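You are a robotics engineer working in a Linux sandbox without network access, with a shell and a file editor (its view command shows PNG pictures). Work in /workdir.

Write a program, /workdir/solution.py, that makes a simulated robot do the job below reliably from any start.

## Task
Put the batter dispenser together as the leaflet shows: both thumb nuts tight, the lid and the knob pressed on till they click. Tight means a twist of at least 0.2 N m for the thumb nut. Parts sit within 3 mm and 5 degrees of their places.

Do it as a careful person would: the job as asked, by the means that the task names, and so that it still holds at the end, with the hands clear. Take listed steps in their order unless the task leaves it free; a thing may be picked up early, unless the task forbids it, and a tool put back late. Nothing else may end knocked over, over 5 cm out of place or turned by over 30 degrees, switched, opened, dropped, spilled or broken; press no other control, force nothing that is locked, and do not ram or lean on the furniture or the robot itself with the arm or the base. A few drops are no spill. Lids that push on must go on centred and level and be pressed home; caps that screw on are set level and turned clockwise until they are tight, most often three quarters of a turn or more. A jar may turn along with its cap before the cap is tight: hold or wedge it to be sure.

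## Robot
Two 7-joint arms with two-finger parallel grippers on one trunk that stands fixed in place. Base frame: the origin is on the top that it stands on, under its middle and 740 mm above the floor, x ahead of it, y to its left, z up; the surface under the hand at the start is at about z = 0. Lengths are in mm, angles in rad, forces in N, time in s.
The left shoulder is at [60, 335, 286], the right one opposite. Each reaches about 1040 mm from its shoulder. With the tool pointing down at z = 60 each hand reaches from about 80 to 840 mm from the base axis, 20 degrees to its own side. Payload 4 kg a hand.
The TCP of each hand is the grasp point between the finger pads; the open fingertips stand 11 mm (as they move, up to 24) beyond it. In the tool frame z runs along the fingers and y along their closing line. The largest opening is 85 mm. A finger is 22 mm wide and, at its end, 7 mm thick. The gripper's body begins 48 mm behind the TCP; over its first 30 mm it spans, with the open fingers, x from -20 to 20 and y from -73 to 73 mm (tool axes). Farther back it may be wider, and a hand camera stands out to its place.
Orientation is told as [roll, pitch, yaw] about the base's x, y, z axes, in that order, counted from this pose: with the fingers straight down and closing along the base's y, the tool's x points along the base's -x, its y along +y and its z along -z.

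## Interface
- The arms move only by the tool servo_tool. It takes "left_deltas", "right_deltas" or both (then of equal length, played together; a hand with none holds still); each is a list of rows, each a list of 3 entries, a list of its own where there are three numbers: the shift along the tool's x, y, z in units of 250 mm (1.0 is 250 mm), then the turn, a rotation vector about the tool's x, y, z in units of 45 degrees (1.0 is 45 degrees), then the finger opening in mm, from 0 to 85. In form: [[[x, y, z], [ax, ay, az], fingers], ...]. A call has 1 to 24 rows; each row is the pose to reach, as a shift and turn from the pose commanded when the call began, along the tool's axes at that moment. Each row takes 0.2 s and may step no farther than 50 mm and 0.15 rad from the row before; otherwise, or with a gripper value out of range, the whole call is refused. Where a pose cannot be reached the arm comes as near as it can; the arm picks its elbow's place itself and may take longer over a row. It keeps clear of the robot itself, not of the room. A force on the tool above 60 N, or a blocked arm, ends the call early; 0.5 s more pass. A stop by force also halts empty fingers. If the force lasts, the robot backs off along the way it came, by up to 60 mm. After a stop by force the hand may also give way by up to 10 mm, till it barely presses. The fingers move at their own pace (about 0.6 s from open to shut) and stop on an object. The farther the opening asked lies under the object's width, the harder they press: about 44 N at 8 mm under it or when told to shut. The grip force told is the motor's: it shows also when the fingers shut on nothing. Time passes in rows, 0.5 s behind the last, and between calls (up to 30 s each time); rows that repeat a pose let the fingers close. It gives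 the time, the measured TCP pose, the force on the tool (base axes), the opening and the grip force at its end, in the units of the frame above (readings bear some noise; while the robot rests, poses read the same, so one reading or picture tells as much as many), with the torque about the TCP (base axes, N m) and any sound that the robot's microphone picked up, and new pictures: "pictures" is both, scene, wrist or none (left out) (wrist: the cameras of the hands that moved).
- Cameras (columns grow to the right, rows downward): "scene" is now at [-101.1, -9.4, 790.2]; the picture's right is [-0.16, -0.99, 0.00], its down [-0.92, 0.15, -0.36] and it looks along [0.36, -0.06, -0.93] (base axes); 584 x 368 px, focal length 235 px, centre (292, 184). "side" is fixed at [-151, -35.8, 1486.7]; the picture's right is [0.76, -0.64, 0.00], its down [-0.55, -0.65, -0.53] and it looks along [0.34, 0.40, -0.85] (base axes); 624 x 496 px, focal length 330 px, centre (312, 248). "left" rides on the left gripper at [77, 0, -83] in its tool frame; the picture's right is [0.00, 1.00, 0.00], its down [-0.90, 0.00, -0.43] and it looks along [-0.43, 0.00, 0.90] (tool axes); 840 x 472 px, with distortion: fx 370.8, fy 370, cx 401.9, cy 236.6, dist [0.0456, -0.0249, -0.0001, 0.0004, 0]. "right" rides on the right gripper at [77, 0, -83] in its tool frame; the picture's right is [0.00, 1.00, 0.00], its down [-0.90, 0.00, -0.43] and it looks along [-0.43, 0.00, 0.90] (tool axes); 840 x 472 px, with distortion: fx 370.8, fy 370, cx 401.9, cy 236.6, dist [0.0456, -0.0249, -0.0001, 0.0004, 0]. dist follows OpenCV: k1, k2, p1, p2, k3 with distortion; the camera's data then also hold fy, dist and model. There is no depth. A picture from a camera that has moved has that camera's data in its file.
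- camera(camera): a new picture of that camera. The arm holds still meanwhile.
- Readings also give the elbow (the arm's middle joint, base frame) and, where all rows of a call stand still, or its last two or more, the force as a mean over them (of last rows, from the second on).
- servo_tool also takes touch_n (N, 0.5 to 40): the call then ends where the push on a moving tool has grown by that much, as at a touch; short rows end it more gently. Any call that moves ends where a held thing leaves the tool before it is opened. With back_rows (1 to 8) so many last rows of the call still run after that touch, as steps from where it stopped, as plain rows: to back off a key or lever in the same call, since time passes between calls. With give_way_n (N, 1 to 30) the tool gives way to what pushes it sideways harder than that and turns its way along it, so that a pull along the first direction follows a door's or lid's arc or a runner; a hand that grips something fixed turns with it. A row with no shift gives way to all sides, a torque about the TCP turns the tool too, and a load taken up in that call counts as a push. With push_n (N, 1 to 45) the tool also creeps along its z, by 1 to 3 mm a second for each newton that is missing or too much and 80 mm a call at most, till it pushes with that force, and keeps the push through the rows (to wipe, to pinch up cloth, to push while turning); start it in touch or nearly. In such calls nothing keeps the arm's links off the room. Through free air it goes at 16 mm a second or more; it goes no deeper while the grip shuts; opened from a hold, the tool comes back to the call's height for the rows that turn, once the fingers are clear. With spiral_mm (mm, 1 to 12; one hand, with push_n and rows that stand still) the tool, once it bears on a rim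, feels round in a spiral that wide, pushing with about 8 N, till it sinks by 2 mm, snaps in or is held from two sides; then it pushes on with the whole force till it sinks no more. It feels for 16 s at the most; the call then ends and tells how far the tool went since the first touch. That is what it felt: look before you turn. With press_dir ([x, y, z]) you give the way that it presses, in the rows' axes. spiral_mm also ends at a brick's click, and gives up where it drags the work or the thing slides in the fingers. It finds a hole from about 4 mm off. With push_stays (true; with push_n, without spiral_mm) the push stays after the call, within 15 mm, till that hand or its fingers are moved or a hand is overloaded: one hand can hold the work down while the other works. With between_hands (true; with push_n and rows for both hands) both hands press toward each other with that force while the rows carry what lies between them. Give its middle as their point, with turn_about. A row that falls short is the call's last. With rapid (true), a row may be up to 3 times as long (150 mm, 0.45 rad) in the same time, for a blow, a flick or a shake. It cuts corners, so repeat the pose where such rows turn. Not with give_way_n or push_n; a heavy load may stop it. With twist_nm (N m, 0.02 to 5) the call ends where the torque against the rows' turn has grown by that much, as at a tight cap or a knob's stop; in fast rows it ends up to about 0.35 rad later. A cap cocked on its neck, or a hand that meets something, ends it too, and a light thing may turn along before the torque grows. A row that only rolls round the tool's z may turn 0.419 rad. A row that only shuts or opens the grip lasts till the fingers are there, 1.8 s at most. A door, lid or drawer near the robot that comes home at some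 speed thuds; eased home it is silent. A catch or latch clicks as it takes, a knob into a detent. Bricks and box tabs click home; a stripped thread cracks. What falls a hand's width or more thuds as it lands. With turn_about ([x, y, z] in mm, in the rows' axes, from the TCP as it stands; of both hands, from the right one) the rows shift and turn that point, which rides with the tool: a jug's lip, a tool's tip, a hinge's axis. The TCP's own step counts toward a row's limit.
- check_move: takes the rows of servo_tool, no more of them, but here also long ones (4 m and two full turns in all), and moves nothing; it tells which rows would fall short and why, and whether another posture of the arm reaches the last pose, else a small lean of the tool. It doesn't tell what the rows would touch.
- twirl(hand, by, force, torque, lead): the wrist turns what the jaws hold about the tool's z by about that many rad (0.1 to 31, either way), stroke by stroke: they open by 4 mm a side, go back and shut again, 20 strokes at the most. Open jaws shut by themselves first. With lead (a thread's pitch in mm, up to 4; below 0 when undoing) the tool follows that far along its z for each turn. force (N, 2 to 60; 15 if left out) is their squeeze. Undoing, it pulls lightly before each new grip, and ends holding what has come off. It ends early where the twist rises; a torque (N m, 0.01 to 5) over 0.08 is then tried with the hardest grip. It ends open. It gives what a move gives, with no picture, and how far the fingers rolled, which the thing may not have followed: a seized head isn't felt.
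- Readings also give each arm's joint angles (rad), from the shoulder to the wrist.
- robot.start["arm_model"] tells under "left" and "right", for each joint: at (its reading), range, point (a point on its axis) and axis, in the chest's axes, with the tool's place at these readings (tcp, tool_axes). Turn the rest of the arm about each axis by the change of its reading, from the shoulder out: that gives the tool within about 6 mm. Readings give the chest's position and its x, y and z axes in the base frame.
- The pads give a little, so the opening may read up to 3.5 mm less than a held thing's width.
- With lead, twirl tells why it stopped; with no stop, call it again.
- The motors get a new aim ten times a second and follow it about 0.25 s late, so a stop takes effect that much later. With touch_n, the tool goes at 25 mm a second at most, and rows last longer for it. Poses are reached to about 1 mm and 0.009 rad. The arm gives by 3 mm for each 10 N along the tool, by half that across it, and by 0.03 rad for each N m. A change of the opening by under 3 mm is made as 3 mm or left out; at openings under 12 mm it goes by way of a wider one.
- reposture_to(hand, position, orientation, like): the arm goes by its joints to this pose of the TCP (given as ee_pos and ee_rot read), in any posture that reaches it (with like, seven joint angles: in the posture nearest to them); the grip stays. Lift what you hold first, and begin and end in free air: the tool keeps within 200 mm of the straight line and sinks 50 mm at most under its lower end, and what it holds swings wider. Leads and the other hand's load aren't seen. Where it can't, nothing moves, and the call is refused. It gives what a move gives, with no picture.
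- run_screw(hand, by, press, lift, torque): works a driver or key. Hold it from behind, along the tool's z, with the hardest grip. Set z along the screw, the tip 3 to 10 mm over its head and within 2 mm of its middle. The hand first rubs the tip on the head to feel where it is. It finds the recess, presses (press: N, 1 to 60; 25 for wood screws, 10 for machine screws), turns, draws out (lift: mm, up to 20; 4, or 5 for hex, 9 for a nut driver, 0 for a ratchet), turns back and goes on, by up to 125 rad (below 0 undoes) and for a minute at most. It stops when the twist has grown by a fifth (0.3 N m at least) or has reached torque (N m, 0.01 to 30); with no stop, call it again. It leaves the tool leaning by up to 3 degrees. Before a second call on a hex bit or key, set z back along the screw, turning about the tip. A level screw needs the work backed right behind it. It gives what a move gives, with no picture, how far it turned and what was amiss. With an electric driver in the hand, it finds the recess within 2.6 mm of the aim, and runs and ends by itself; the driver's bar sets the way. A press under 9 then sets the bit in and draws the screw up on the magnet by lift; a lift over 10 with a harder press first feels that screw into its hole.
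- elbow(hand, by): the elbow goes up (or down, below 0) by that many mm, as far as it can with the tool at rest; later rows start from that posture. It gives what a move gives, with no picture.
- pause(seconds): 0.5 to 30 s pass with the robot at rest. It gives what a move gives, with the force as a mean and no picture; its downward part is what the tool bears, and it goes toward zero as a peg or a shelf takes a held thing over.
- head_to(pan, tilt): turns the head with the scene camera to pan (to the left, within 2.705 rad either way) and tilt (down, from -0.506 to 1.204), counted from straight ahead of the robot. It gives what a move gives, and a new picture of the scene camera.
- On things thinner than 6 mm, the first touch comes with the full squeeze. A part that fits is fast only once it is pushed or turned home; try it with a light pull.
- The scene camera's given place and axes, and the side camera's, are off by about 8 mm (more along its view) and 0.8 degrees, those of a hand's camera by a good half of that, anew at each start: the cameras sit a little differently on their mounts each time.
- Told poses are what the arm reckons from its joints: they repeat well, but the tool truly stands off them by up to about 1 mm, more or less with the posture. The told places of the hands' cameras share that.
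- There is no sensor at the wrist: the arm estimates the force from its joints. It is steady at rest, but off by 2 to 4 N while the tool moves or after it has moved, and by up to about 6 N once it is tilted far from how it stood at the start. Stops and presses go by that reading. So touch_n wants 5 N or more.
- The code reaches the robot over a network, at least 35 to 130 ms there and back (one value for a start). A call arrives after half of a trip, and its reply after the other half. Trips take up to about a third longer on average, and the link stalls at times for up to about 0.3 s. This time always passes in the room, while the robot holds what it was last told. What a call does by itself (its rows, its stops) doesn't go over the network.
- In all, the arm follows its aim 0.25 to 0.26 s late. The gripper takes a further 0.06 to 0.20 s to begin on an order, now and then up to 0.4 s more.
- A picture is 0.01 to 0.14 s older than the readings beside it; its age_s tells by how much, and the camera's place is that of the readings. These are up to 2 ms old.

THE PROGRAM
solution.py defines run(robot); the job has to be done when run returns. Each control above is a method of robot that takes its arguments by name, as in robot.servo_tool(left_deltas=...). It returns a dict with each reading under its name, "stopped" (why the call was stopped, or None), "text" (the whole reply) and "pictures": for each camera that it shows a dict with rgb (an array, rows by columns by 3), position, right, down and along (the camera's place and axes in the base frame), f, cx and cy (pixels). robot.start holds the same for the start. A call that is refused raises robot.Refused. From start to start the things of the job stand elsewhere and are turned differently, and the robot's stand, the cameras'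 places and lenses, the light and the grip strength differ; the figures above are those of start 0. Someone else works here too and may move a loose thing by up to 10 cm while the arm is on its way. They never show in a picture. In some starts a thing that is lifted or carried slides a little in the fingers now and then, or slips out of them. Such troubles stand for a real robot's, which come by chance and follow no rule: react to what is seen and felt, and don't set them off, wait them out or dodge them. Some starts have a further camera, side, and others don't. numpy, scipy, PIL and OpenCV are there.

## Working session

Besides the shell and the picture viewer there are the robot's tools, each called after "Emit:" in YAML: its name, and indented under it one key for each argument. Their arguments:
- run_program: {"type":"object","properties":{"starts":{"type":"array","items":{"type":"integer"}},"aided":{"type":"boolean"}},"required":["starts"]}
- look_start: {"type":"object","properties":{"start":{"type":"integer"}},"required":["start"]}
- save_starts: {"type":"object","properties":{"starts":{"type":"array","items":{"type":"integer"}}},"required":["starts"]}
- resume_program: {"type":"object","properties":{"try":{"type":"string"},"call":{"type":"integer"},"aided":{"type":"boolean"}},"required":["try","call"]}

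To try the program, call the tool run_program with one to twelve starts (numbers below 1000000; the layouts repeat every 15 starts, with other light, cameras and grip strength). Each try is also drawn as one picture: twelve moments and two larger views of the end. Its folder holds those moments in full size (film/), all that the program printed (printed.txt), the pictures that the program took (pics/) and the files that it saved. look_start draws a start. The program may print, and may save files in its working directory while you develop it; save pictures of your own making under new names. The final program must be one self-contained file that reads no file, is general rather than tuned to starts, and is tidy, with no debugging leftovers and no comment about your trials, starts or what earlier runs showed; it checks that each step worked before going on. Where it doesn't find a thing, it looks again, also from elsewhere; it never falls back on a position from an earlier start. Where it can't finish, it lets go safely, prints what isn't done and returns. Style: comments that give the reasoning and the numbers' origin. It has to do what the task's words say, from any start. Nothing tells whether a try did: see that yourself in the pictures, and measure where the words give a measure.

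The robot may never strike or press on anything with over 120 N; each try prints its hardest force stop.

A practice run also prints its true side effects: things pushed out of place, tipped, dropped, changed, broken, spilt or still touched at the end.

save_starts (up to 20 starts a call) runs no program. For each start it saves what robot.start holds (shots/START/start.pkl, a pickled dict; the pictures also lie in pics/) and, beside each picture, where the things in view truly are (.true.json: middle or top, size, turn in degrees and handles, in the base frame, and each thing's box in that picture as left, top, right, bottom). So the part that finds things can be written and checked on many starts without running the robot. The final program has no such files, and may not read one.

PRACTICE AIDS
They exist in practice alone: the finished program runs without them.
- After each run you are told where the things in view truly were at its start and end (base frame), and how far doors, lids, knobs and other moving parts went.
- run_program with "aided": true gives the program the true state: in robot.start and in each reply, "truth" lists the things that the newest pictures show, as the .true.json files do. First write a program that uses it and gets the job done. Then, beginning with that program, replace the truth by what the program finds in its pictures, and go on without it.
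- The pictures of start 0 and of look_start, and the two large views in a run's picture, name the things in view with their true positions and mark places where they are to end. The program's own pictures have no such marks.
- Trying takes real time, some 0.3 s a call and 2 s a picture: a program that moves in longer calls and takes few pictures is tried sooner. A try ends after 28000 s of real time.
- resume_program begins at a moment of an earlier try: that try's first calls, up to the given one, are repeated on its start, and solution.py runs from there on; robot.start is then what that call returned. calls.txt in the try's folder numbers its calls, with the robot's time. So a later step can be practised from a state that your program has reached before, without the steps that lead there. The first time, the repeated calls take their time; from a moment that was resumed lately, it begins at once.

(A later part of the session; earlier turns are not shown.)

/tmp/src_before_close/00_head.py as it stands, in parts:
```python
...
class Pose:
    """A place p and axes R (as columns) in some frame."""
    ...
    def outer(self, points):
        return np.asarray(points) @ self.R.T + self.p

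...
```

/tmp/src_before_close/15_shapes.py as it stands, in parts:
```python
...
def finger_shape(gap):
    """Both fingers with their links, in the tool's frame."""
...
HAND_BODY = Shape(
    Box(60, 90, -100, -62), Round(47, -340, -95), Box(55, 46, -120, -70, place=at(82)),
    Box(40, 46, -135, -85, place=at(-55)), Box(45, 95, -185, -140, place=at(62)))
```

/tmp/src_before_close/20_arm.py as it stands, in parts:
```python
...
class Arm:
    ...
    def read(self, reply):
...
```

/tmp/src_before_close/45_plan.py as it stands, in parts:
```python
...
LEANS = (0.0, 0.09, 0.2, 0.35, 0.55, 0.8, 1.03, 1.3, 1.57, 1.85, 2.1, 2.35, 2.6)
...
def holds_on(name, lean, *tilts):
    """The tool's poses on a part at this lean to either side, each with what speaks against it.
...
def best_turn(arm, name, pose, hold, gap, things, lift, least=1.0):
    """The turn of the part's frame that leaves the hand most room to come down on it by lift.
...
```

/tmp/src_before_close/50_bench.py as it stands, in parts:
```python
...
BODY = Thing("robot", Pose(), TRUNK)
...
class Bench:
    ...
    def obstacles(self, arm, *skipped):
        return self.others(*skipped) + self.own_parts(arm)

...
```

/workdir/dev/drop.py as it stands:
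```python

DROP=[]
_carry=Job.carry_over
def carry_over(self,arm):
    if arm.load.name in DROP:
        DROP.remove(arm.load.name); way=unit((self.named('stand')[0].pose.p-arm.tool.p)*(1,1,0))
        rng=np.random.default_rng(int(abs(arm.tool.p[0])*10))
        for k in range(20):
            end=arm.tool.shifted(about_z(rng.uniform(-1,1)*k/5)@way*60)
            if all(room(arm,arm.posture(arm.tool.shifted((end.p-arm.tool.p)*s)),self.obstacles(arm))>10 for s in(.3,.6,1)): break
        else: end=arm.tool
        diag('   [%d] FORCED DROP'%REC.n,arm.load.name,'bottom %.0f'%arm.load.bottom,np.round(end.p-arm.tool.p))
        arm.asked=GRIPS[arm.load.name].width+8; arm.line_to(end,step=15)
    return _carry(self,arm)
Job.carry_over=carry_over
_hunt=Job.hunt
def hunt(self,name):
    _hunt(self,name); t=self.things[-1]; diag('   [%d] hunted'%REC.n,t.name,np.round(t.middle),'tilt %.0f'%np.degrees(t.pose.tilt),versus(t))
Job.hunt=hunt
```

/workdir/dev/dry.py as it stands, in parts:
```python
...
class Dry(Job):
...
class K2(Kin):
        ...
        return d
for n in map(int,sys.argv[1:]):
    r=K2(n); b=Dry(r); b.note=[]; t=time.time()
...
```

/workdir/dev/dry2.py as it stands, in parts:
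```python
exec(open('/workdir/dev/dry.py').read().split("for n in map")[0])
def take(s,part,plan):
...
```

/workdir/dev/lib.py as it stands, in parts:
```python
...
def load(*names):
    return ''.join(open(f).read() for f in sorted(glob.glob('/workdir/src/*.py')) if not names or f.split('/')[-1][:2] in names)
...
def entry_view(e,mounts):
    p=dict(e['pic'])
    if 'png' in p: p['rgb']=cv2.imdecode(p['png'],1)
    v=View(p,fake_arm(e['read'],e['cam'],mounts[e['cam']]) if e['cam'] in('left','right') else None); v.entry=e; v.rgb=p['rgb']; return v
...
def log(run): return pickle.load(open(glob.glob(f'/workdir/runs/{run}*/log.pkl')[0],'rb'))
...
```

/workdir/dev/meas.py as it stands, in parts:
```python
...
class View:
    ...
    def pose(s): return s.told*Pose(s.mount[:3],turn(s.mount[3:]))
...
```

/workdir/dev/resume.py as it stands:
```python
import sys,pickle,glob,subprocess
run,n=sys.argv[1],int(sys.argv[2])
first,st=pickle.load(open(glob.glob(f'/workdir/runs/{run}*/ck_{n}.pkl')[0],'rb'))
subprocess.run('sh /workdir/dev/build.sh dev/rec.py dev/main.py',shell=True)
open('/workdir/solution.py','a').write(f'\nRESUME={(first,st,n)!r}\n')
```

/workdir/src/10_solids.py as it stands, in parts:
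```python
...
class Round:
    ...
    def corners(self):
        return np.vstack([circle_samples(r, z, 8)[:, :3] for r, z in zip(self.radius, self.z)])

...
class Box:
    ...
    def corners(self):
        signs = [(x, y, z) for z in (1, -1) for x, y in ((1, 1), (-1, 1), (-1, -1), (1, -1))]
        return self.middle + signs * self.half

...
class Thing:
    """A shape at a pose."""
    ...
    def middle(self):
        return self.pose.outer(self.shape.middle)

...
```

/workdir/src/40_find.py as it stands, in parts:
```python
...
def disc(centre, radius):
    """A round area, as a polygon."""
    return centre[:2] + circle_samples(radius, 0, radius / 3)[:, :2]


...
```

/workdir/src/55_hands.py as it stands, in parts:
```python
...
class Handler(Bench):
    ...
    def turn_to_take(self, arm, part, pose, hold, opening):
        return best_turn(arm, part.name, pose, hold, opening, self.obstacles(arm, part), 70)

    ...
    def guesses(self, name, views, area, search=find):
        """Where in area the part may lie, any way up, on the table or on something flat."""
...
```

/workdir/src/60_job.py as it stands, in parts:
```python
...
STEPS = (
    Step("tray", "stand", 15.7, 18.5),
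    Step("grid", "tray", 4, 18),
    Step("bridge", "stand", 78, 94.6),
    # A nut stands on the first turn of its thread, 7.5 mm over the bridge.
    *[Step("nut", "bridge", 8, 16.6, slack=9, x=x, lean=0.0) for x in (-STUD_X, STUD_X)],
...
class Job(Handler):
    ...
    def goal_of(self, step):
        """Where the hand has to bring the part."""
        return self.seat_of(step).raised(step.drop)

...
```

```bash
cd /workdir; cat > dev/replan.py <<'E'
exec(open('/workdir/dev/dry.py').read().split("for n in map")[0])
def job_at(run,n):
    L=[e for e in log(run) if e['n']<=n]; e=L[-1]; st=e['state']
    r=K2(0); r.start=dict(r.start); b=Dry(r); b.note=[]; b.things=[]
    for nm,p,R,l in st['things']: b.things.append(Thing(nm,Pose(p,R))); b.things[-1].loose=l
    b.built=[b.things[i] for i in st['built']]; b.table=np.array(st['table']); b.busy=b.arms[0]; b.tuned=b.arms
    return b,e
def top_view(things,c,half=260,tools=()):
    im=np.full((800,800,3),255,np.uint8); k=400/half
    f=lambda P:np.int32(np.c_[400-(P[:,1]-c[1])*k,400-(P[:,0]-c[0])*k])
    for t in sorted(things,key=lambda t:t.top):
        for s in t.shape.solids: cv2.polylines(im,[cv2.convexHull(f((t.pose*s.place).outer(s.corners())))],True,(0,0,0) if not t.loose else (200,0,0))
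        cv2.putText(im,'%s %d'%(t.name,t.top),tuple(f(t.middle[None])[0].tolist()),0,.5,(0,0,255))
    for tool,gap in tools:
        for s in finger_shape(gap).solids+HAND_BODY.solids: cv2.polylines(im,[cv2.convexHull(f((tool*s.place).outer(s.corners())))],True,(0,160,0))
    return im
E
cat > /tmp/t18.py <<'E'
exec(open('/workdir/dev/replan.py').read())
b,e=job_at('043',713); h=b
V=[x for x in log('043') if x['n'] in (712,713)]
exec(open('/workdir/dev/lib.py').read().split('exec(load())')[0]) if 0 else None
t=[t for t in e['truth'] if t['name']=='valve rod'][0]; print(t)
import importlib
src=open('/workdir/src/30_view.py').read(); exec(src)
M={k:np.array(m) for k,m in e['state']['mounts'].items()}
rod=b.guesses('rod',[entry_view(x,M) for x in V],disc(np.array(t['centre']),25),identify)[0][1] if 0 else None
best=None
exec(open('/workdir/src/35_fit.py').read())
rod=b.guesses('rod',[entry_view(x,M) for x in V],disc(np.array(t['centre']),25),identify)[0][1]; b.things.append(rod); print(rod.pose.p,rod.pose.R[:,2]); pickle.dump((rod.pose.p,rod.pose.R),open('/tmp/rod.pkl','wb'))
st=STEPS[9]; tilts=np.round([rod.pose.tilt,0],2)
for lean in LEANS[2:10]:
    for hold,cost in holds_on('rod',lean,*tilts):
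        print(lean,np.round(hold.p),round(cost,1),[round(b.turn_to_take(a,rod,rod.pose,hold,16)[0],1) for a in b.arms],[round(best_turn(a,'rod',b.goal_of(st),hold,16,b.obstacles(a,rod),100)[0],1) for a in b.arms])
cv2.imwrite('/workdir/pics/m.png',top_view(b.things+[BODY],rod.middle,350))
E
python /tmp/t18.py
```

```text
{'name': 'valve rod', 'centre': [342.0, 35.0, 7.0], 'size': [16.0, 16.0, 144.0], 'yaw': 12.0, 'tilt': 87, 'foot_top_z': [-6.0, 21.0]}
[371.09 -30.67   1.94] [-0.41  0.91  0.07]
0.2 [  6.   0. 138.] 0.0 [-1.0, -1.0] [np.float64(21.9), np.float64(22.0)]
0.2 [  6.   0. 139.] 0.0 [-1.0, -1.0] [np.float64(21.9), np.float64(22.0)]
0.2 [ -7.   0. 138.] 0.8 [-1.0, -1.0] [np.float64(22.0), np.float64(21.3)]
0.2 [ -5.   0. 139.] 0.8 [-1.0, -1.0] [np.float64(22.0), np.float64(21.3)]
0.2 [10.  0. 74.] 0.5 [-1.0, -1.0] [-1.0, -1.0]
0.2 [-11.   0.  85.] 4.1 [-1.0, -1.0] [-1.0, -1.0]
0.2 [12.  0. 54.] 5.2 [-1.0, -1.0] [-1.0, -1.0]
0.2 [-11.   0.  55.] 4.6 [-1.0, -1.0] [-1.0, -1.0]
0.35 [  9.   0. 139.] 0.0 [-1.0, -1.0] [np.float64(21.9), np.float64(22.0)]
0.35 [ -9.   0. 138.] 1.4 [-1.0, -1.0] [np.float64(22.0), np.float64(21.3)]
0.35 [ -9.   0. 139.] 1.4 [-1.0, -1.0] [np.float64(22.0), np.float64(21.3)]
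0.35 [14.  0. 79.] 5.6 [-1.0, -1.0] [-1.0, -1.0]
0.35 [-13.   0.  79.] 5.8 [-1.0, -1.0] [-1.0, -1.0]
0.35 [14.  0. 60.] 6.9 [-1.0, -1.0] [-1.0, -1.0]
0.35 [-15.   0.  59.] 9.8 [-1.0, -1.0] [-1.0, -1.0]
0.55 [ 12.   0. 138.] 0.0 [-1.0, -1.0] [np.float64(21.8), np.float64(22.0)]
0.55 [-12.   0. 138.] 2.2 [-1.0, -1.0] [np.float64(21.7), np.float64(21.4)]
0.55 [17.  0. 76.] 6.7 [-1.0, -1.0] [-1.0, -1.0]
0.55 [-16.   0.  76.] 8.1 [-1.0, -1.0] [-1.0, -1.0]
0.55 [-18.   0.  57.] 11.1 [-1.0, -1.0] [-1.0, -1.0]
0.8 [ 14.   0. 139.] 0.0 [-1.0, -1.0] [np.float64(20.9), np.float64(21.3)]
0.8 [-13.   0. 146.] 3.2 [-1.0, -1.0] [np.float64(21.7), np.float64(21.4)]
0.8 [18.  0. 77.] 5.5 [-1.0, -1.0] [-1.0, -1.0]
0.8 [-19.   0.  77.] 10.2 [-1.0, -1.0] [-1.0, -1.0]
0.8 [20.  0. 54.] 8.2 [-1.0, -1.0] [-1.0, -1.0]
1.03 [ 16.   0. 133.] 0.0 [-1.0, -1.0] [np.float64(20.7), np.float64(22.0)]
1.03 [ 16.   0. 134.] 0.0 [-1.0, -1.0] [np.float64(20.7), np.float64(22.0)]
1.03 [-15.   0. 133.] 4.1 [-1.0, -1.0] [np.float64(21.8), np.float64(21.6)]
1.03 [-15.   0. 134.] 4.1 [-1.0, -1.0] [np.float64(21.8), np.float64(21.6)]
1.03 [20.  0. 75.] 5.4 [-1.0, -1.0] [-1.0, -1.0]
1.03 [-20.   0.  75.] 8.6 [-1.0, -1.0] [-1.0, -1.0]
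1.03 [22.  0. 50.] 8.4 [-1.0, -1.0] [-1.0, -1.0]
1.03 [-21.   0.  49.] 11.6 [-1.0, -1.0] [-1.0, -1.0]
1.3 [ 15.   0. 129.] 0.0 [-1.0, -1.0] [np.float64(18.0), np.float64(19.3)]
1.3 [-16.   0. 129.] 5.2 [-1.0, -1.0] [np.float64(19.2), np.float64(19.0)]
1.3 [20.  0. 70.] 0.5 [-1.0, -1.0] [-1.0, -1.0]
1.3 [-19.   0.  70.] 5.7 [-1.0, -1.0] [-1.0, -1.0]
1.3 [21.  0. 44.] 3.9 [-1.0, -1.0] [-1.0, -1.0]
1.3 [-21.   0.  44.] 7.7 [-1.0, -1.0] [-1.0, -1.0]
1.57 [ 17.   0. 123.] 0.0 [-1.0, -1.0] [-1.0, -1.0]
1.57 [-20.   0. 123.] 6.3 [-1.0, -1.0] [-1.0, -1.0]
1.57 [19.  0. 67.] 0.5 [-1.0, -1.0] [-1.0, -1.0]
1.57 [-20.   0.  67.] 6.8 [np.float64(8.5), np.float64(7.7)] [-1.0, -1.0]
1.57 [20.  0. 39.] 1.0 [-1.0, -1.0] [-1.0, -1.0]
1.57 [-20.   0.  40.] 7.3 [np.float64(4.3), np.float64(3.5)] [-1.0, -1.0]
1.85 [ 17.   0. 116.] 0.0 [-1.0, -1.0] [-1.0, -1.0]
1.85 [-18.   0. 116.] 7.4 [-1.0, -1.0] [-1.0, -1.0]
1.85 [21.  0. 60.] 3.4 [-1.0, np.float64(6.2)] [-1.0, -1.0]
1.85 [-21.   0.  60.] 9.4 [np.float64(6.7), np.float64(6.2)] [-1.0, -1.0]
1.85 [23.  0. 34.] 8.0 [-1.0, np.float64(3.4)] [-1.0, -1.0]
1.85 [-22.   0.  34.] 14.1 [np.float64(4.3), np.float64(3.9)] [-1.0, -1.0]
```

View /workdir/pics/m.png

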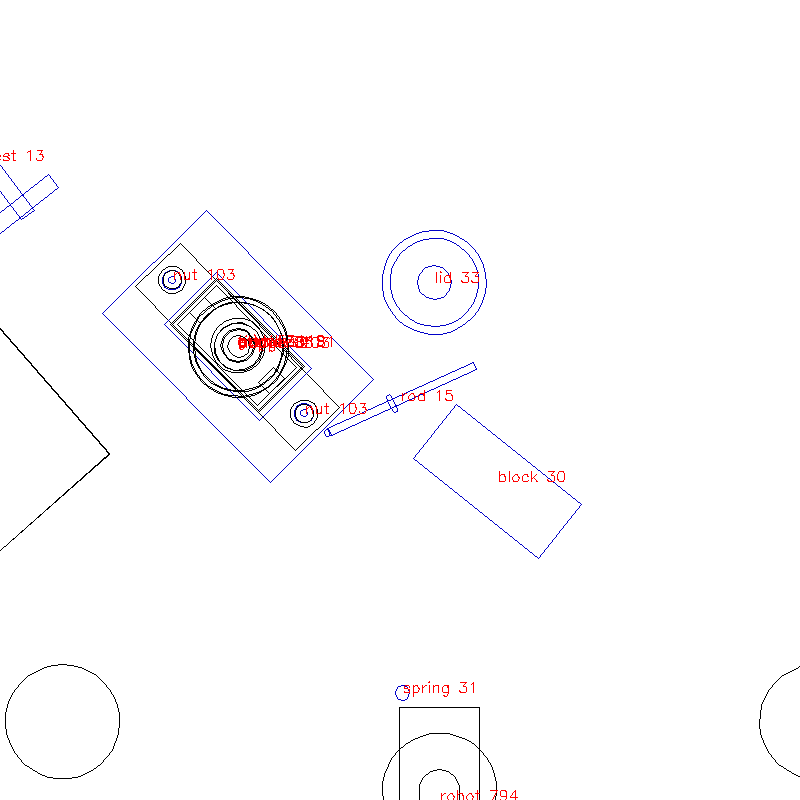

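```bash
cd /workdir; ls; ls dev src; wc -l src/*.py; cat dev/build.sh dev/rd.sh dev/s.sh
```

```text
dev
pics
runs
shots
solution.py
src
start0
dev:
base0.py
base1.py
build.sh
cases.py
crop.py
d.sh
drop.py
dry.py
dry.sh
dry2.py
exp.py
exp1.py
exp2.py
exp3.py
exp4.py
exp5.py
exp6.py
exp7.py
exprun.py
kin.py
layouts.py
lib.py
main.py
meas.py
mont.py
pr.sh
rd.sh
rec.py
replan.py
resume.py
s.sh
show.py
sub.py
survey.py
x1.py
x2.py
x3.py
x4.py
zoom.py

src:
00_head.py
10_solids.py
15_shapes.py
20_arm.py
30_view.py
35_fit.py
40_find.py
45_plan.py
50_bench.py
55_hands.py
60_job.py
70_run.py
  103 src/00_head.py
  160 src/10_solids.py
   69 src/15_shapes.py
  161 src/20_arm.py
  143 src/30_view.py
  182 src/35_fit.py
  231 src/40_find.py
  213 src/45_plan.py
  194 src/50_bench.py
  260 src/55_hands.py
  341 src/60_job.py
   14 src/70_run.py
 2071 total
cd /workdir; cat src/*.py "$@" > solution.py; python -c "import ast;ast.parse(open('solution.py').read())"
# rd.sh RUN N "DROP list" : resume build with the drop harness
cd /workdir; python dev/resume.py $1 $2; cat dev/drop.py >> solution.py; echo "DROP=$3" >> solution.py; shift; shift; shift; for l in "$@"; do echo "$l" >> solution.py; done
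sh /workdir/dev/d.sh $1 "${2:-step}" 2000 | grep -v "sight_base\|take [a-z]* x1\|x3 sup\|fingers rolled\|find [a-z]* [a-z]*$" | grep -v "${4:-zzzz}" | head -${3:-100}
```

```bash
cd /workdir; cat src/60_job.py src/70_run.py
```

```text
# ---------------------------------------------------------------- the job

class Step(NamedTuple):
    """One picture of the leaflet. Heights are of the part's bottom over the base's bottom."""
    part: str
    base: str  # the thing by which the part is lined up
    seat: float  # where it comes to rest
    entry: float  # where it can first touch what is built
    slack: float = 2.0  # how far over its seat it may stand when merely set in
    x: float = 0.0
    drop: float = 0.0  # how far over its seat it is let go
    lean: float = 0.6  # the most that the tool may lean (rad)


STEPS = (
    Step("tray", "stand", 15.7, 18.5),
    Step("grid", "tray", 4, 18),
    Step("bridge", "stand", 78, 94.6),
    # A nut stands on the first turn of its thread, 7.5 mm over the bridge.
    *[Step("nut", "bridge", 8, 16.6, slack=9, x=x, lean=0.0) for x in (-STUD_X, STUD_X)],
    Step("nozzle", "bridge", -18, 8, lean=1.3),
    # The finger inside the ring has to stop short of the spigot's tip.
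    Step("ring", "nozzle", 36, 60, drop=21.5),
    Step("hopper", "nozzle", 44, 60),
    Step("strainer", "hopper", 50, 100),
    Step("rod", "hopper", 2, 78, lean=1.3),
    Step("spring", "rod", 81.3, 144, lean=1.3),
    # The lid and the knob stand on their catches. The lid meets the rod before the hopper.
    Step("lid", "hopper", 93, 146, slack=5),
    Step("knob", "lid", 41, 53, slack=5),
)
NUT_TWIST = 0.3  # N m: half as much again as the 0.2 that counts as tight
THREAD_PITCH = 1.25  # mm: a nut sinks 7.5 mm in six turns
# Where else to try when a part stands on the rim of its seat, in mm along the hand's x and y.
# The closest fits leave 0.5 mm of play, and the pictures tell x less well than y.
FEELERS = ((0, 0), (0.7, 0), (-0.7, 0), (0.35, 0.6), (-0.35, -0.6), (-0.35, 0.6), (0.35, -0.6),
           (1.4, 0), (-1.4, 0), (0, 1.3), (0, -1.3), (2.2, 0), (-2.2, 0))


class Shifted(Trouble):
    """What is built doesn't stand where it did."""


class Job(Handler):
    """Builds the dispenser, one step of the leaflet after the other."""

    def __init__(self, robot):
        super().__init__(robot)
        self.built = []

    def seat_of(self, step, height=None):
        base = self.named(step.base)[0]
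        return base.pose * at(step.x, 0, step.seat if height is None else height)

    def goal_of(self, step):
        """Where the hand has to bring the part."""
        return self.seat_of(step).raised(step.drop)

    def clear_height(self, step):
        """The height, counted as in the step, at which a part passes over all that is built."""
        top = max(thing.top for thing in self.built + self.named("stand"))
        return top + 25 - self.named(step.base)[0].pose.p[2]

    def in_seat(self, step, part, slack):
        """Whether the part is within the job's 3 mm and 5 degrees of its seat, or slack over it."""
        off = self.seat_of(step).inverse() * part.pose
        askew = max(off.tilt, abs(wrap(off.yaw, np.pi)) if part.name in OBLONG else 0)
        return np.hypot(*off.p[:2]) < 3 and -3 < off.p[2] < slack and askew < np.radians(5)

    # -------- fetching

    def plan_to_seat(self, part, step):
        return self.plan(part, self.goal_of(step), self.clear_height(step) - step.seat, step.lean)

    def plan_halfway(self, part, step, rests, count):
        """A plan and a spot, out of so many, to set the part down so that the next grip takes it
        to its seat, or, if it is laid on its side, at least stands it up. None if there is none."""
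        start = part.pose
        # Near the table the hand can swing through no more than a right angle. Squat parts may
        # be let go 0.25 rad short of their rest, which is well inside their tipping angle.
        for rest, cant in product(rests, (0, 0.25) if part.name in ("nut", "knob") else (0,)):
            ways = []
            for index, spot in enumerate(self.free_spots(part, rest)[:3 * count:3]):
                spot = spot.turned(UP * 2.4 * index)  # the golden angle spreads the headings
                release = spot.turned(-cant * spot.R[:, 0])
                release = release.raised(-part.placed(release).bottom)
                if plan := self.plan(part, release, 60):
                    ways.append((plan, release, spot))
            for plan, release, spot in sorted(ways, key=lambda way: way[0].sweep):
                part.pose = spot
                onward = (self.plan_to_seat(part, step) or rest.tilt > LYING > rests[0].tilt
                          and self.plan_halfway(part, step, rests[:1], 3))
                part.pose = start
                if onward:
                    return plan, release

    def bring_nearer(self, part, step):
        """Move a part that no grip takes straight to its seat."""
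        rests = [rest for rest in rests_of(part.name) if rest.tilt < min(part.pose.tilt + 0.1, 2.2)]
        if part.name == "rod" or part.name == "nozzle" and part.pose.tilt > LYING:
            rests = rests[1:]  # their feet are too narrow to stand them up
        way = self.plan_halfway(part, step, rests, 12)
        if not way:
            self.forget(part)
            raise Trouble(f"no grip reaches the {part.name}")
        plan, spot = way
        self.take(part, plan)
        self.rise_clear(plan.arm)
        self.put_down(plan.arm, spot)
        if spot.tilt > 0.1:
            self.forget(part)  # it may settle or roll

    def locate(self, step):
        """The loose part for the step. One that was lost over its seat is first looked for there."""
        seated = Thing(step.part, self.seat_of(step))

        def loose():
            return [thing for thing in self.named(step.part) if thing.loose]

        lost = self.lost.get(step.part)
        if not loose() and lost is not None and np.hypot(*(lost - seated.middle)[:2]) < 30:
            support = fit_either(seated, self.close_views(seated), self.others(),
                                 (2, 2, 4, 0, 0, 0), (5, 5, 20, 0.25, 0.25, 0.05))
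            if if_sure([(support, seated)]):
                self.things.append(seated)
        if not loose():
            self.hunt(step.part)
        return min(loose(), key=lambda thing: np.linalg.norm(thing.pose.p - self.seat_of(step).p))

    def fetch(self, step):
        """Get the step's part into a hand that can set it in."""
        for _ in range(6):
            part = self.locate(step)
            plan = self.plan_to_seat(part, step)
            if plan:
                if plan.arm not in self.tuned:
                    self.tune_camera(plan.arm)
                return self.take(part, plan)
            self.bring_nearer(part, step)
        raise Trouble(f"no grip takes the {step.part} to its seat")

    # -------- setting in

    def sight_base(self, step, views):
        """The base's pose as these views show it. Its level place is kept for later steps."""
        base = self.named(step.base)[0]
        twin = copy(base)
        spin, tilt = 0.03 * (base.name in OBLONG), 0.02 * (base.name == "rod")
        if fit(twin, views, self.others(base), (4, 4, 0.5, tilt, tilt, spin)) < SURE:
            raise Shifted(f"the {base.name} isn't where it was")
        base.pose = Pose((*twin.pose.p[:2], base.pose.p[2]), twin.pose.R)
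        return twin.pose

    def set_in(self, step, arm):
        """Lower the held part into its seat, lined up by the pictures and checked by the depth."""
        part, clear = arm.load, self.clear_height(step)
        base = self.named(step.base)[0].pose
        # The grip was planned with room to spare, and the fingers are drawn on the thick side.
        facing = self.facing(arm, self.goal_of(step), clear - step.seat, -2)
        if not facing:
            raise Trouble(f"the hand has no room to set the {part.name} in")

        def tool_at(height, feeler=(0, 0)):
            pose = base * at(step.x, 0, height) * facing
            return arm.tool_for(pose.shifted(about_z(arm.tool.yaw) @ (*feeler, 0)))

        def has_room():
            joints = arm.posture(tool_at(step.seat + step.drop))
            return room(arm, joints, self.obstacles(arm), GRIPS[part.name].width + RELEASE) > -3

        def height():
            return base.inner(part.pose.p)[2]

        views = self.look_round(arm, tool_at(clear), self.named(step.base)[0])
        base = self.sight_base(step, views)
        if np.pi - tool_at(clear).tilt > step.lean + 0.05 or not has_room():
            raise Trouble(f"the {part.name} has swivelled in the fingers")
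        self.approach(arm, tool_at(clear))
        arm.settle_at(tool_at(clear), within=1.5)
        arm.settle_at(tool_at(step.entry + 5), within=1.5, step=5, touch_n=GUARD)
        view = arm.view_from(arm.tool)
        self.check_load(arm, view)
        base = self.sight_base(step, views + [view])
        rim, feeler, untried = step.entry, FEELERS[0], list(FEELERS[1:])
        if step.drop:
            arm.settle_at(tool_at(rim + 3))
            return arm.settle_at(tool_at(step.seat + step.drop), within=0.4)
        while True:
            arm.settle_at(tool_at(rim + 3, feeler))
            if not arm.line_to(tool_at(rim - 4, feeler), step=1.5, touch_n=TOUCH)["stopped"]:
                arm.line_to(tool_at(step.seat - 3, feeler), step=3, touch_n=TOUCH)
            if height() < step.seat + step.slack:
                return
            if height() < rim - 5:  # past one rim and on the next
                untried = [offset for offset in FEELERS if offset != feeler]
            if not untried:
                raise Trouble(f"the {part.name} doesn't go in")
            rim = height()
            arm.line_to(arm.tool.raised(3))
            self.check_load(arm, arm.view_from(arm.tool))
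            feeler = untried.pop(0)

    def tighten(self, step, arm):
        """Run the nut down its stud till the twist tells that it is tight."""
        nut, start, arm.load = arm.load, arm.tool, None
        # A call makes 2.6 turns, and six bring the nut home.
        for _ in range(4):
            arm.read(self.robot.twirl(hand=arm.side, by=31.0, force=15, torque=NUT_TWIST,
                                      lead=THREAD_PITCH))
            if arm.stopped:
                break
        tight, arm.asked = "torque asked" in (arm.stopped or ""), arm.gap
        nut.pose = self.seat_of(step, step.seat if tight else step.seat + 4)
        self.rise_clear(arm)
        arm.line_to(Pose(arm.tool.p, start.R))
        if not tight:
            raise Trouble("the nut didn't come tight")

    def press(self, arm):
        """Push the held part down, harder each time, till it clicks; catches take at 13 to 18 N."""
        for force in (20, 28, 36):
            arm.line_to(arm.tool.raised(-14), step=1.5, touch_n=force)
            if arm.clicked:
                return
        raise Trouble(f"the {arm.load.name} didn't click")

    def push_ring_home(self, step, arm):
        """Push down the ring, which tends to wedge askew, with fingers that just pass the spigot."""
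        gap = 30
        arm.jaws(gap)

        def tool_at(height, yaw):
            return Pose(self.seat_of(step, height + 8 + finger_reach(gap)).p, tool_axes(yaw))

        yaw = arm.tool.yaw
        self.approach(arm, tool_at(step.entry + 20, yaw))
        arm.line_to(tool_at(step.entry + 20, yaw))
        for _ in range(3):
            arm.settle_at(tool_at(step.entry + 4, yaw), within=0.5)
            arm.line_to(tool_at(step.seat - 2, yaw), step=2, touch_n=GUARD)
            if arm.tool.p[2] < tool_at(step.seat + 2, yaw).p[2]:
                break
            # Push on its other two sides, turning the wrist toward its mid range.
            arm.line_to(tool_at(step.entry + 4, yaw), step=8)
            yaw += np.pi / 2 * np.sign(arm.joints[6] * arm.mirror)
        arm.jaws(48)
        self.rise_clear(arm)

    def check_seated(self, step, part, arm):
        """See that the part stands in its seat, and count it as built if so."""
        seat = self.seat_of(step)
        part.pose = at(*seat.p, part.pose.yaw)
        views = self.look_round(arm, Pose(arm.tool.p + UP * 10, tool_axes(arm.tool.yaw)), part)
        self.confirm(part, views, 3)
        if not self.in_seat(step, part, 3):
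            raise Trouble(f"the {part.name} isn't seated")
        part.pose = at(*part.pose.p[:2], seat.p[2], part.pose.yaw)
        part.loose = False
        self.built.append(part)

    def put_in(self, step):
        """Fetch the part, bring it to its seat, fasten it if it needs that, and let go."""
        self.fetch(step)
        arm, part = self.busy, self.busy.load
        arm.clicked = False
        if not self.in_seat(step, part, step.slack):
            self.rise_clear(arm)
            self.carry_over(arm)
            self.set_in(step, arm)
        if part.name == "nut":
            self.tighten(step, arm)
        else:
            if part.name in ("lid", "knob"):
                self.press(arm)
            self.let_go(arm)
        return part

    def do(self, step):
        part = self.locate(step)
        # A ring that is already round the spigot only needs pushing.
        if part.name != "ring" or apart(part.pose, self.seat_of(step)) > 8:
            part = self.put_in(step)
        if part.name == "ring":
            self.push_ring_home(step, self.busy)
        self.check_seated(step, part, self.busy)

    # -------- trouble

    def find_stand_again(self):
        """Look for the stand with all that is built on it, and see that the last part still sits."""
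        members = self.named("stand") + self.built
        old, area = members[0].pose, disc(members[0].pose.p, 130)
        whole = if_sure(find(Thing("stand", shape=joined(members)), [Pose()], self.survey(area),
                             self.table, area, self.others(*members)))
        if not whole:
            raise Trouble("the stand isn't to be found")
        # Its two ends are alike, so it is taken to have turned the least.
        motion = at(*whole.pose.p, old.yaw + wrap(whole.pose.yaw - old.yaw, np.pi)) * old.inverse()
        for thing in members:
            thing.pose = motion * thing.pose

    def recover(self, step, trouble):
        """After trouble, get the hand empty and clear, so that the step can begin anew."""
        arm, part = self.busy, self.busy.load
        if isinstance(trouble, Slipped):
            arm.load = None
            if apart(part.pose, self.seat_of(step)) < 4:
                part.pose = at(*self.seat_of(step).p, part.pose.yaw)
            else:
                self.forget(part)
        if not arm.load:
            arm.jaws(min(max(round(arm.gap + RELEASE), 30), 85))
        self.rise_clear(arm)
        if arm.load:
            self.put_down(arm)
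        if isinstance(trouble, Shifted):
            self.find_stand_again()

    def persevere(self, step):
        """Do the step, beginning anew after each trouble."""
        trouble = None
        for _ in range(8):
            try:
                if trouble:
                    print(f"{step.part}: {trouble}; trying again")
                    self.recover(step, trouble)
                return self.do(step)
            except Trouble as error:
                trouble = error
        raise trouble

    def withdraw(self):
        """Leave the work with empty hands. Where no way is found, the hand stays where it is."""
        with suppress(Trouble, self.robot.Refused):
            if self.busy and self.busy.load:
                self.recover(None, None)
        with suppress(Trouble, self.robot.Refused):
            if self.busy:
                self.travel(self.busy, self.parking(self.busy))


def run(robot):
    job = Job(robot)
    try:
        job.open_up()
        job.take_stock()
        for step in STEPS:
            job.persevere(step)
        print("The dispenser is put together.")
    except (Trouble, Stuck, robot.Refused) as reason:
        left = ", ".join(step.part for step in STEPS[len(job.built):])
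        print(f"Stopped, because {reason}. Not built in: {left}.")
    job.withdraw()
```

```bash
cd /workdir; cat src/45_plan.py; cat /tmp/t18.py
```

```text
# ---------------------------------------------------------------- planning

LEANS = (0.0, 0.09, 0.2, 0.35, 0.55, 0.8, 1.03, 1.3, 1.57, 1.85, 2.1, 2.35, 2.6)
LYING = 0.5  # rad: a part that is tilted farther counts as fallen over


class Grip(NamedTuple):
    """How a part is taken. The fingers close along the y axis of one of the places."""
    tips: float  # height of the fingertips over the part's bottom
    width: float  # between the pads
    opening: float  # on the way in
    ask: float = 0.0  # opening asked for to hold it; only soft parts get less than a full squeeze
    places: tuple = (Pose(),)
    leans: tuple = LEANS  # rad between the tool and the place's z axis


GRIPS = {
    "tray": Grip(6, 57, 72, places=(Pose(), at(-25), at(25))),
    "grid": Grip(15.5, 18.8, 33, places=(at(43), at(-43))),
    "bridge": Grip(-4, 54, 70, places=(Pose(), at(z=5))),
    "nut": Grip(5, 25.5, 40),
    "nozzle": Grip(41, 28, 44),
    # The ring is taken by its wall, so that it stays round, and with just a corner of the
    # finger, 4.5 mm deep: the rubber would cling to the finger's whole width.
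    "ring": Grip(0, 6.6, 20, leans=(0.0,),
                 places=tuple(Pose((-7.9 * side, y, 9.3), about_y(0.55 * side))
                              for side in (1, -1) for y in (17.5, -17.5))),
    "hopper": Grip(80, 5.3, 24, places=(at(y=41.6), at(y=-41.6))),
    "strainer": Grip(13, 18.7, 34),
    "rod": Grip(112, 7.3, 28, places=(Pose(), at(z=-70), at(z=-100))),
    "spring": Grip(14, 14.7, 30, ask=11),
    "lid": Grip(14, 29.7, 46),
    "knob": Grip(12, 27.3, 42),
}
RELEASE = 9.0  # mm by which the fingers open to let go
FAR = 40.0  # clearances beyond this are all alike
TABLE = Thing("table", Pose(), Shape(Box(3000, 3000, -50, 0)))


class Plan(NamedTuple):
    """Who takes a part and how: the tool's pose in the part's frame, once that frame is turned
    about its own axis by spin, and the opening on the way in."""
    arm: Arm
    hold: Pose
    spin: float
    opening: float
    sweep: float  # rad by which the joints turn in all between taking and putting


@lru_cache(maxsize=None)
def holds_on(name, lean, *tilts):
    """The tool's poses on a part at this lean to either side, each with what speaks against it.

    tilts are those of the part where it is taken and put. If it is upright in both places, the
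    fingertips reach 8 mm past its axis and down to the grip's height.
    """
    grip, holds = GRIPS[name], []
    for rank, place in enumerate(grip.places):
        for sign in (1, -1) if lean else (1,):
            # With the hand leaning over its camera, that sees less of what lies below.
            axes, cost = tool_axes(0, sign * lean), 0.5 * rank + 4 * lean * (sign < 0)
            if max(tilts) > LYING:
                holds += [(hold, cost + 8 * ramp(cover, 16, 5))
                          for cover, hold in wary_holds(name, place, axes, tilts)]
            elif lean < 1.1:
                contact = UP * (grip.tips + 11 * np.sin(lean) + 8 * np.cos(lean))
                back = finger_reach(grip.width) - 8
                holds.append((place * Pose(contact - back * axes[:, 2], axes), cost))
    return holds


def wary_holds(name, place, axes, tilts):
    """Holds for a fallen part, each with the length (mm) over which the pads bear on it.

    The fingers keep off its wider sections and, at each of the tilts, off the ground. One hold
    bears most, and a second one does so while it keeps over the grip's height.
    """
    grip, shape = GRIPS[name], SHAPES[name]
    reach, fingers = finger_reach(grip.width), finger_shape(round(grip.width + 3)).skin(4)
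    line = place.outer(grid_of([0.0], [grip.width / 2 - 0.8], np.arange(150.0)))
    line = line[shape.distance(line) < 0.7]
    ups = [np.array([-np.sign(axes[0, 2]) * np.sin(tilt), 0, np.cos(tilt)]) for tilt in tilts]
    options, holds = [], []
    for tip in grid_of(np.arange(-14.0, 15, 1.5), [0], grip.tips + np.arange(-14, 30)):
        hold = place * Pose(tip - reach * axes[:, 2], axes)
        corners = hold.outer([(-11, 0, reach), (11, 0, reach)])
        across, _, along = hold.inner(line).T
        # The outer 3 mm of a pad count only in part.
        cover = ramp(np.minimum(11 - np.abs(across), 15 - np.abs(along - reach + 15)), 0, 3).sum()
        if cover > 5 and all((corners @ up).min() > (shape.corners @ up).min() + 1.5 for up in ups):
            options.append((cover, hold, corners[:, 2].min() - grip.tips))
    options.sort(key=lambda option: 0.1 * abs(option[2]) - option[0])
    for cover, hold, over in options:
        if (over >= 0 or not holds) and shape.distance(hold.outer(fingers)).min() > -0.5:
            holds.append((cover, hold))
            if over >= 0:
                break
    return holds


def way_off(pose, tool):
    """How the hand gets off a part, per mm of height: straight up, or along the fingers if the
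    part has fallen over."""
    return tool.R[:, 2] / tool.R[2, 2] if pose.tilt > LYING else UP


def limb(start, end, radius):
    return Round(radius, -radius, np.linalg.norm(end - start) + radius, place=toward(start, end))


def room(arm, joints, things, gap=None):
    """The clearance (mm) at these joint angles: as the hand is, or empty and open by gap."""
    if joints is None:
        return -np.inf
    elbow, wrist, tool = arm.links(joints)
    # Points with the berth that each needs: the hand's body is known less well than the fingers,
    # and the arm's links are 50 mm thick.
    groups = [(tool.outer(finger_shape(round(gap or arm.gap)).skin(7)), 0),
              (tool.outer(HAND_BODY.skin(16)), 8),
              (np.linspace(elbow, wrist, 10), 60),
              (np.linspace(elbow, (elbow + arm.shoulder) / 2, 6), 60)]
    if arm.load and not gap:
        groups.append(((tool * arm.carry).outer(arm.load.shape.skin(8)), 0))
    points = np.vstack([group for group, _ in groups])
    berth = np.concatenate([np.full(len(group), extra) for group, extra in groups])
    if (points[:, 2] - berth).min() < -1:
        return -np.inf
    least = FAR
    for thing in things:
        near = np.linalg.norm(points - thing.middle, axis=1) < thing.shape.radius + berth + least
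        if near.any():
            # The robot's own parts are only roughly measured, so room to them counts half.
            weight = 0.5 if thing.name == "robot" else 1.0
            least = min(least, weight * (thing.distance(points[near]) - berth[near]).min())
    return least


def best_turn(arm, name, pose, hold, gap, things, lift, least=1.0):
    """The turn of the part's frame that leaves the hand most room to come down on it by lift.

    Returns a score, which is below zero if no turn leaves the least room (mm), and the turn.
    """
    best = (-1.0, 0.0)
    for spin in np.arange(0, 2 * np.pi, np.pi if name in OBLONG else np.pi / 12):
        tool = pose * at(yaw=spin) * hold
        joints = arm.posture(tool)
        if joints is None or tool.R[2, 2] > -0.2:
            continue
        # A wrist in mid range and a bent elbow leave freedom for looking and correcting, and
        # fingers that close along the ground don't press the part into it.
        ease = (3 - 0.5 * abs(joints[6]) - 3 * ramp(joints[3], 0.7, 0.3)
                - 20 * abs(tool.R[2, 1]) * (pose.tilt > LYING))
        clear = 20.0
        shifts = [np.linspace(0, lift * way, 5) for way in (UP, way_off(pose, tool))]
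        for shift in np.unique(np.vstack(shifts), axis=0):
            clear = min(clear, room(arm, arm.posture(tool.shifted(shift)), things, gap))
            if clear < least or clear - least + ease < best[0]:
                break
        else:
            best = (clear - least + ease, spin)
    return best


def way_is_clear(arm, start, end, things, margin):
    """Whether the arm keeps this margin while its joints go evenly from start to end."""
    steps = np.linspace(start, end, int(np.abs(end - start).max() / 0.07) + 3)[1:]
    # Every fourth step first, as that finds most obstacles sooner.
    steps = np.vstack([steps[first::4] for first in (2, 0, 1, 3)])
    return all(room(arm, joints, things) >= margin for joints in steps)


def lifted(arm, tool, height, draw):
    """The tool brought up to this height, and drawn toward a spot well ahead of the shoulder:
    by the share draw, or as far as it takes to be in reach."""
    tool = tool.raised(max(0, height - tool.p[2]))
    ahead = arm.station(-0.3, 420, tool.p[2])
    for share in np.linspace(draw, 1, 16):
        pose = tool.shifted(share * (ahead.p - tool.p))
        if arm.posture(pose) is not None:
            return pose
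    return ahead


def route(arm, goal, things, lowest):
    """Joint angles that lead to the goal: up, across by the lowest clear way, and down."""
    ends = ((arm.tool, arm.joints), (goal, arm.posture(goal)))
    rooms = [room(arm, joints, things) for _, joints in ends]

    @lru_cache(maxsize=None)
    def stop_over(end, draw, height, margin):
        """The joint angles of a stop over that end; None unless it is reached with room."""
        tool, joints = ends[end]
        top = arm.posture(lifted(arm, tool, height, draw))
        if (room(arm, top, things + [TABLE]) >= margin
                and way_is_clear(arm, joints, top, things, min(margin, rooms[end]) - 3)):
            return top

    def cost(way):
        # A load may slide down by 15 mm, so twice that margin is worth a higher way.
        margin, (draw_up, up), (draw_over, over) = way
        return {30: 0, 15: 200, 5: 900}[margin] + 1.1 * up + over + 250 * (draw_up + draw_over)

    stops = [list(product((0, 0.3, 1), np.arange(max(lowest, z), max(520, z + 1), 25)))
             for z in (arm.tool.p[2], goal.p[2])]
    ways = product((30, 15, 5), *stops) if ends[1][1] is not None else ()
    for margin, first, last in sorted(ways, key=cost):
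        up = stop_over(0, *first, margin)
        over = None if up is None else stop_over(1, *last, margin)
        if over is not None and way_is_clear(arm, up, over, things + [TABLE], margin):
            return [up, over, ends[1][1]]
    raise Trouble(f"no clear way for the {arm.side} arm")
exec(open('/workdir/dev/replan.py').read())
b,e=job_at('043',713); h=b
V=[x for x in log('043') if x['n'] in (712,713)]
exec(open('/workdir/dev/lib.py').read().split('exec(load())')[0]) if 0 else None
t=[t for t in e['truth'] if t['name']=='valve rod'][0]; print(t)
import importlib
src=open('/workdir/src/30_view.py').read(); exec(src)
M={k:np.array(m) for k,m in e['state']['mounts'].items()}
rod=b.guesses('rod',[entry_view(x,M) for x in V],disc(np.array(t['centre']),25),identify)[0][1] if 0 else None
best=None
exec(open('/workdir/src/35_fit.py').read())
rod=b.guesses('rod',[entry_view(x,M) for x in V],disc(np.array(t['centre']),25),identify)[0][1]; b.things.append(rod); print(rod.pose.p,rod.pose.R[:,2]); pickle.dump((rod.pose.p,rod.pose.R),open('/tmp/rod.pkl','wb'))
st=STEPS[9]; tilts=np.round([rod.pose.tilt,0],2)
for lean in LEANS[2:10]:
    for hold,cost in holds_on('rod',lean,*tilts):
        print(lean,np.round(hold.p),round(cost,1),[round(b.turn_to_take(a,rod,rod.pose,hold,16)[0],1) for a in b.arms],[round(best_turn(a,'rod',b.goal_of(st),hold,16,b.obstacles(a,rod),100)[0],1) for a in b.arms])
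cv2.imwrite('/workdir/pics/m.png',top_view(b.things+[BODY],rod.middle,350))
```

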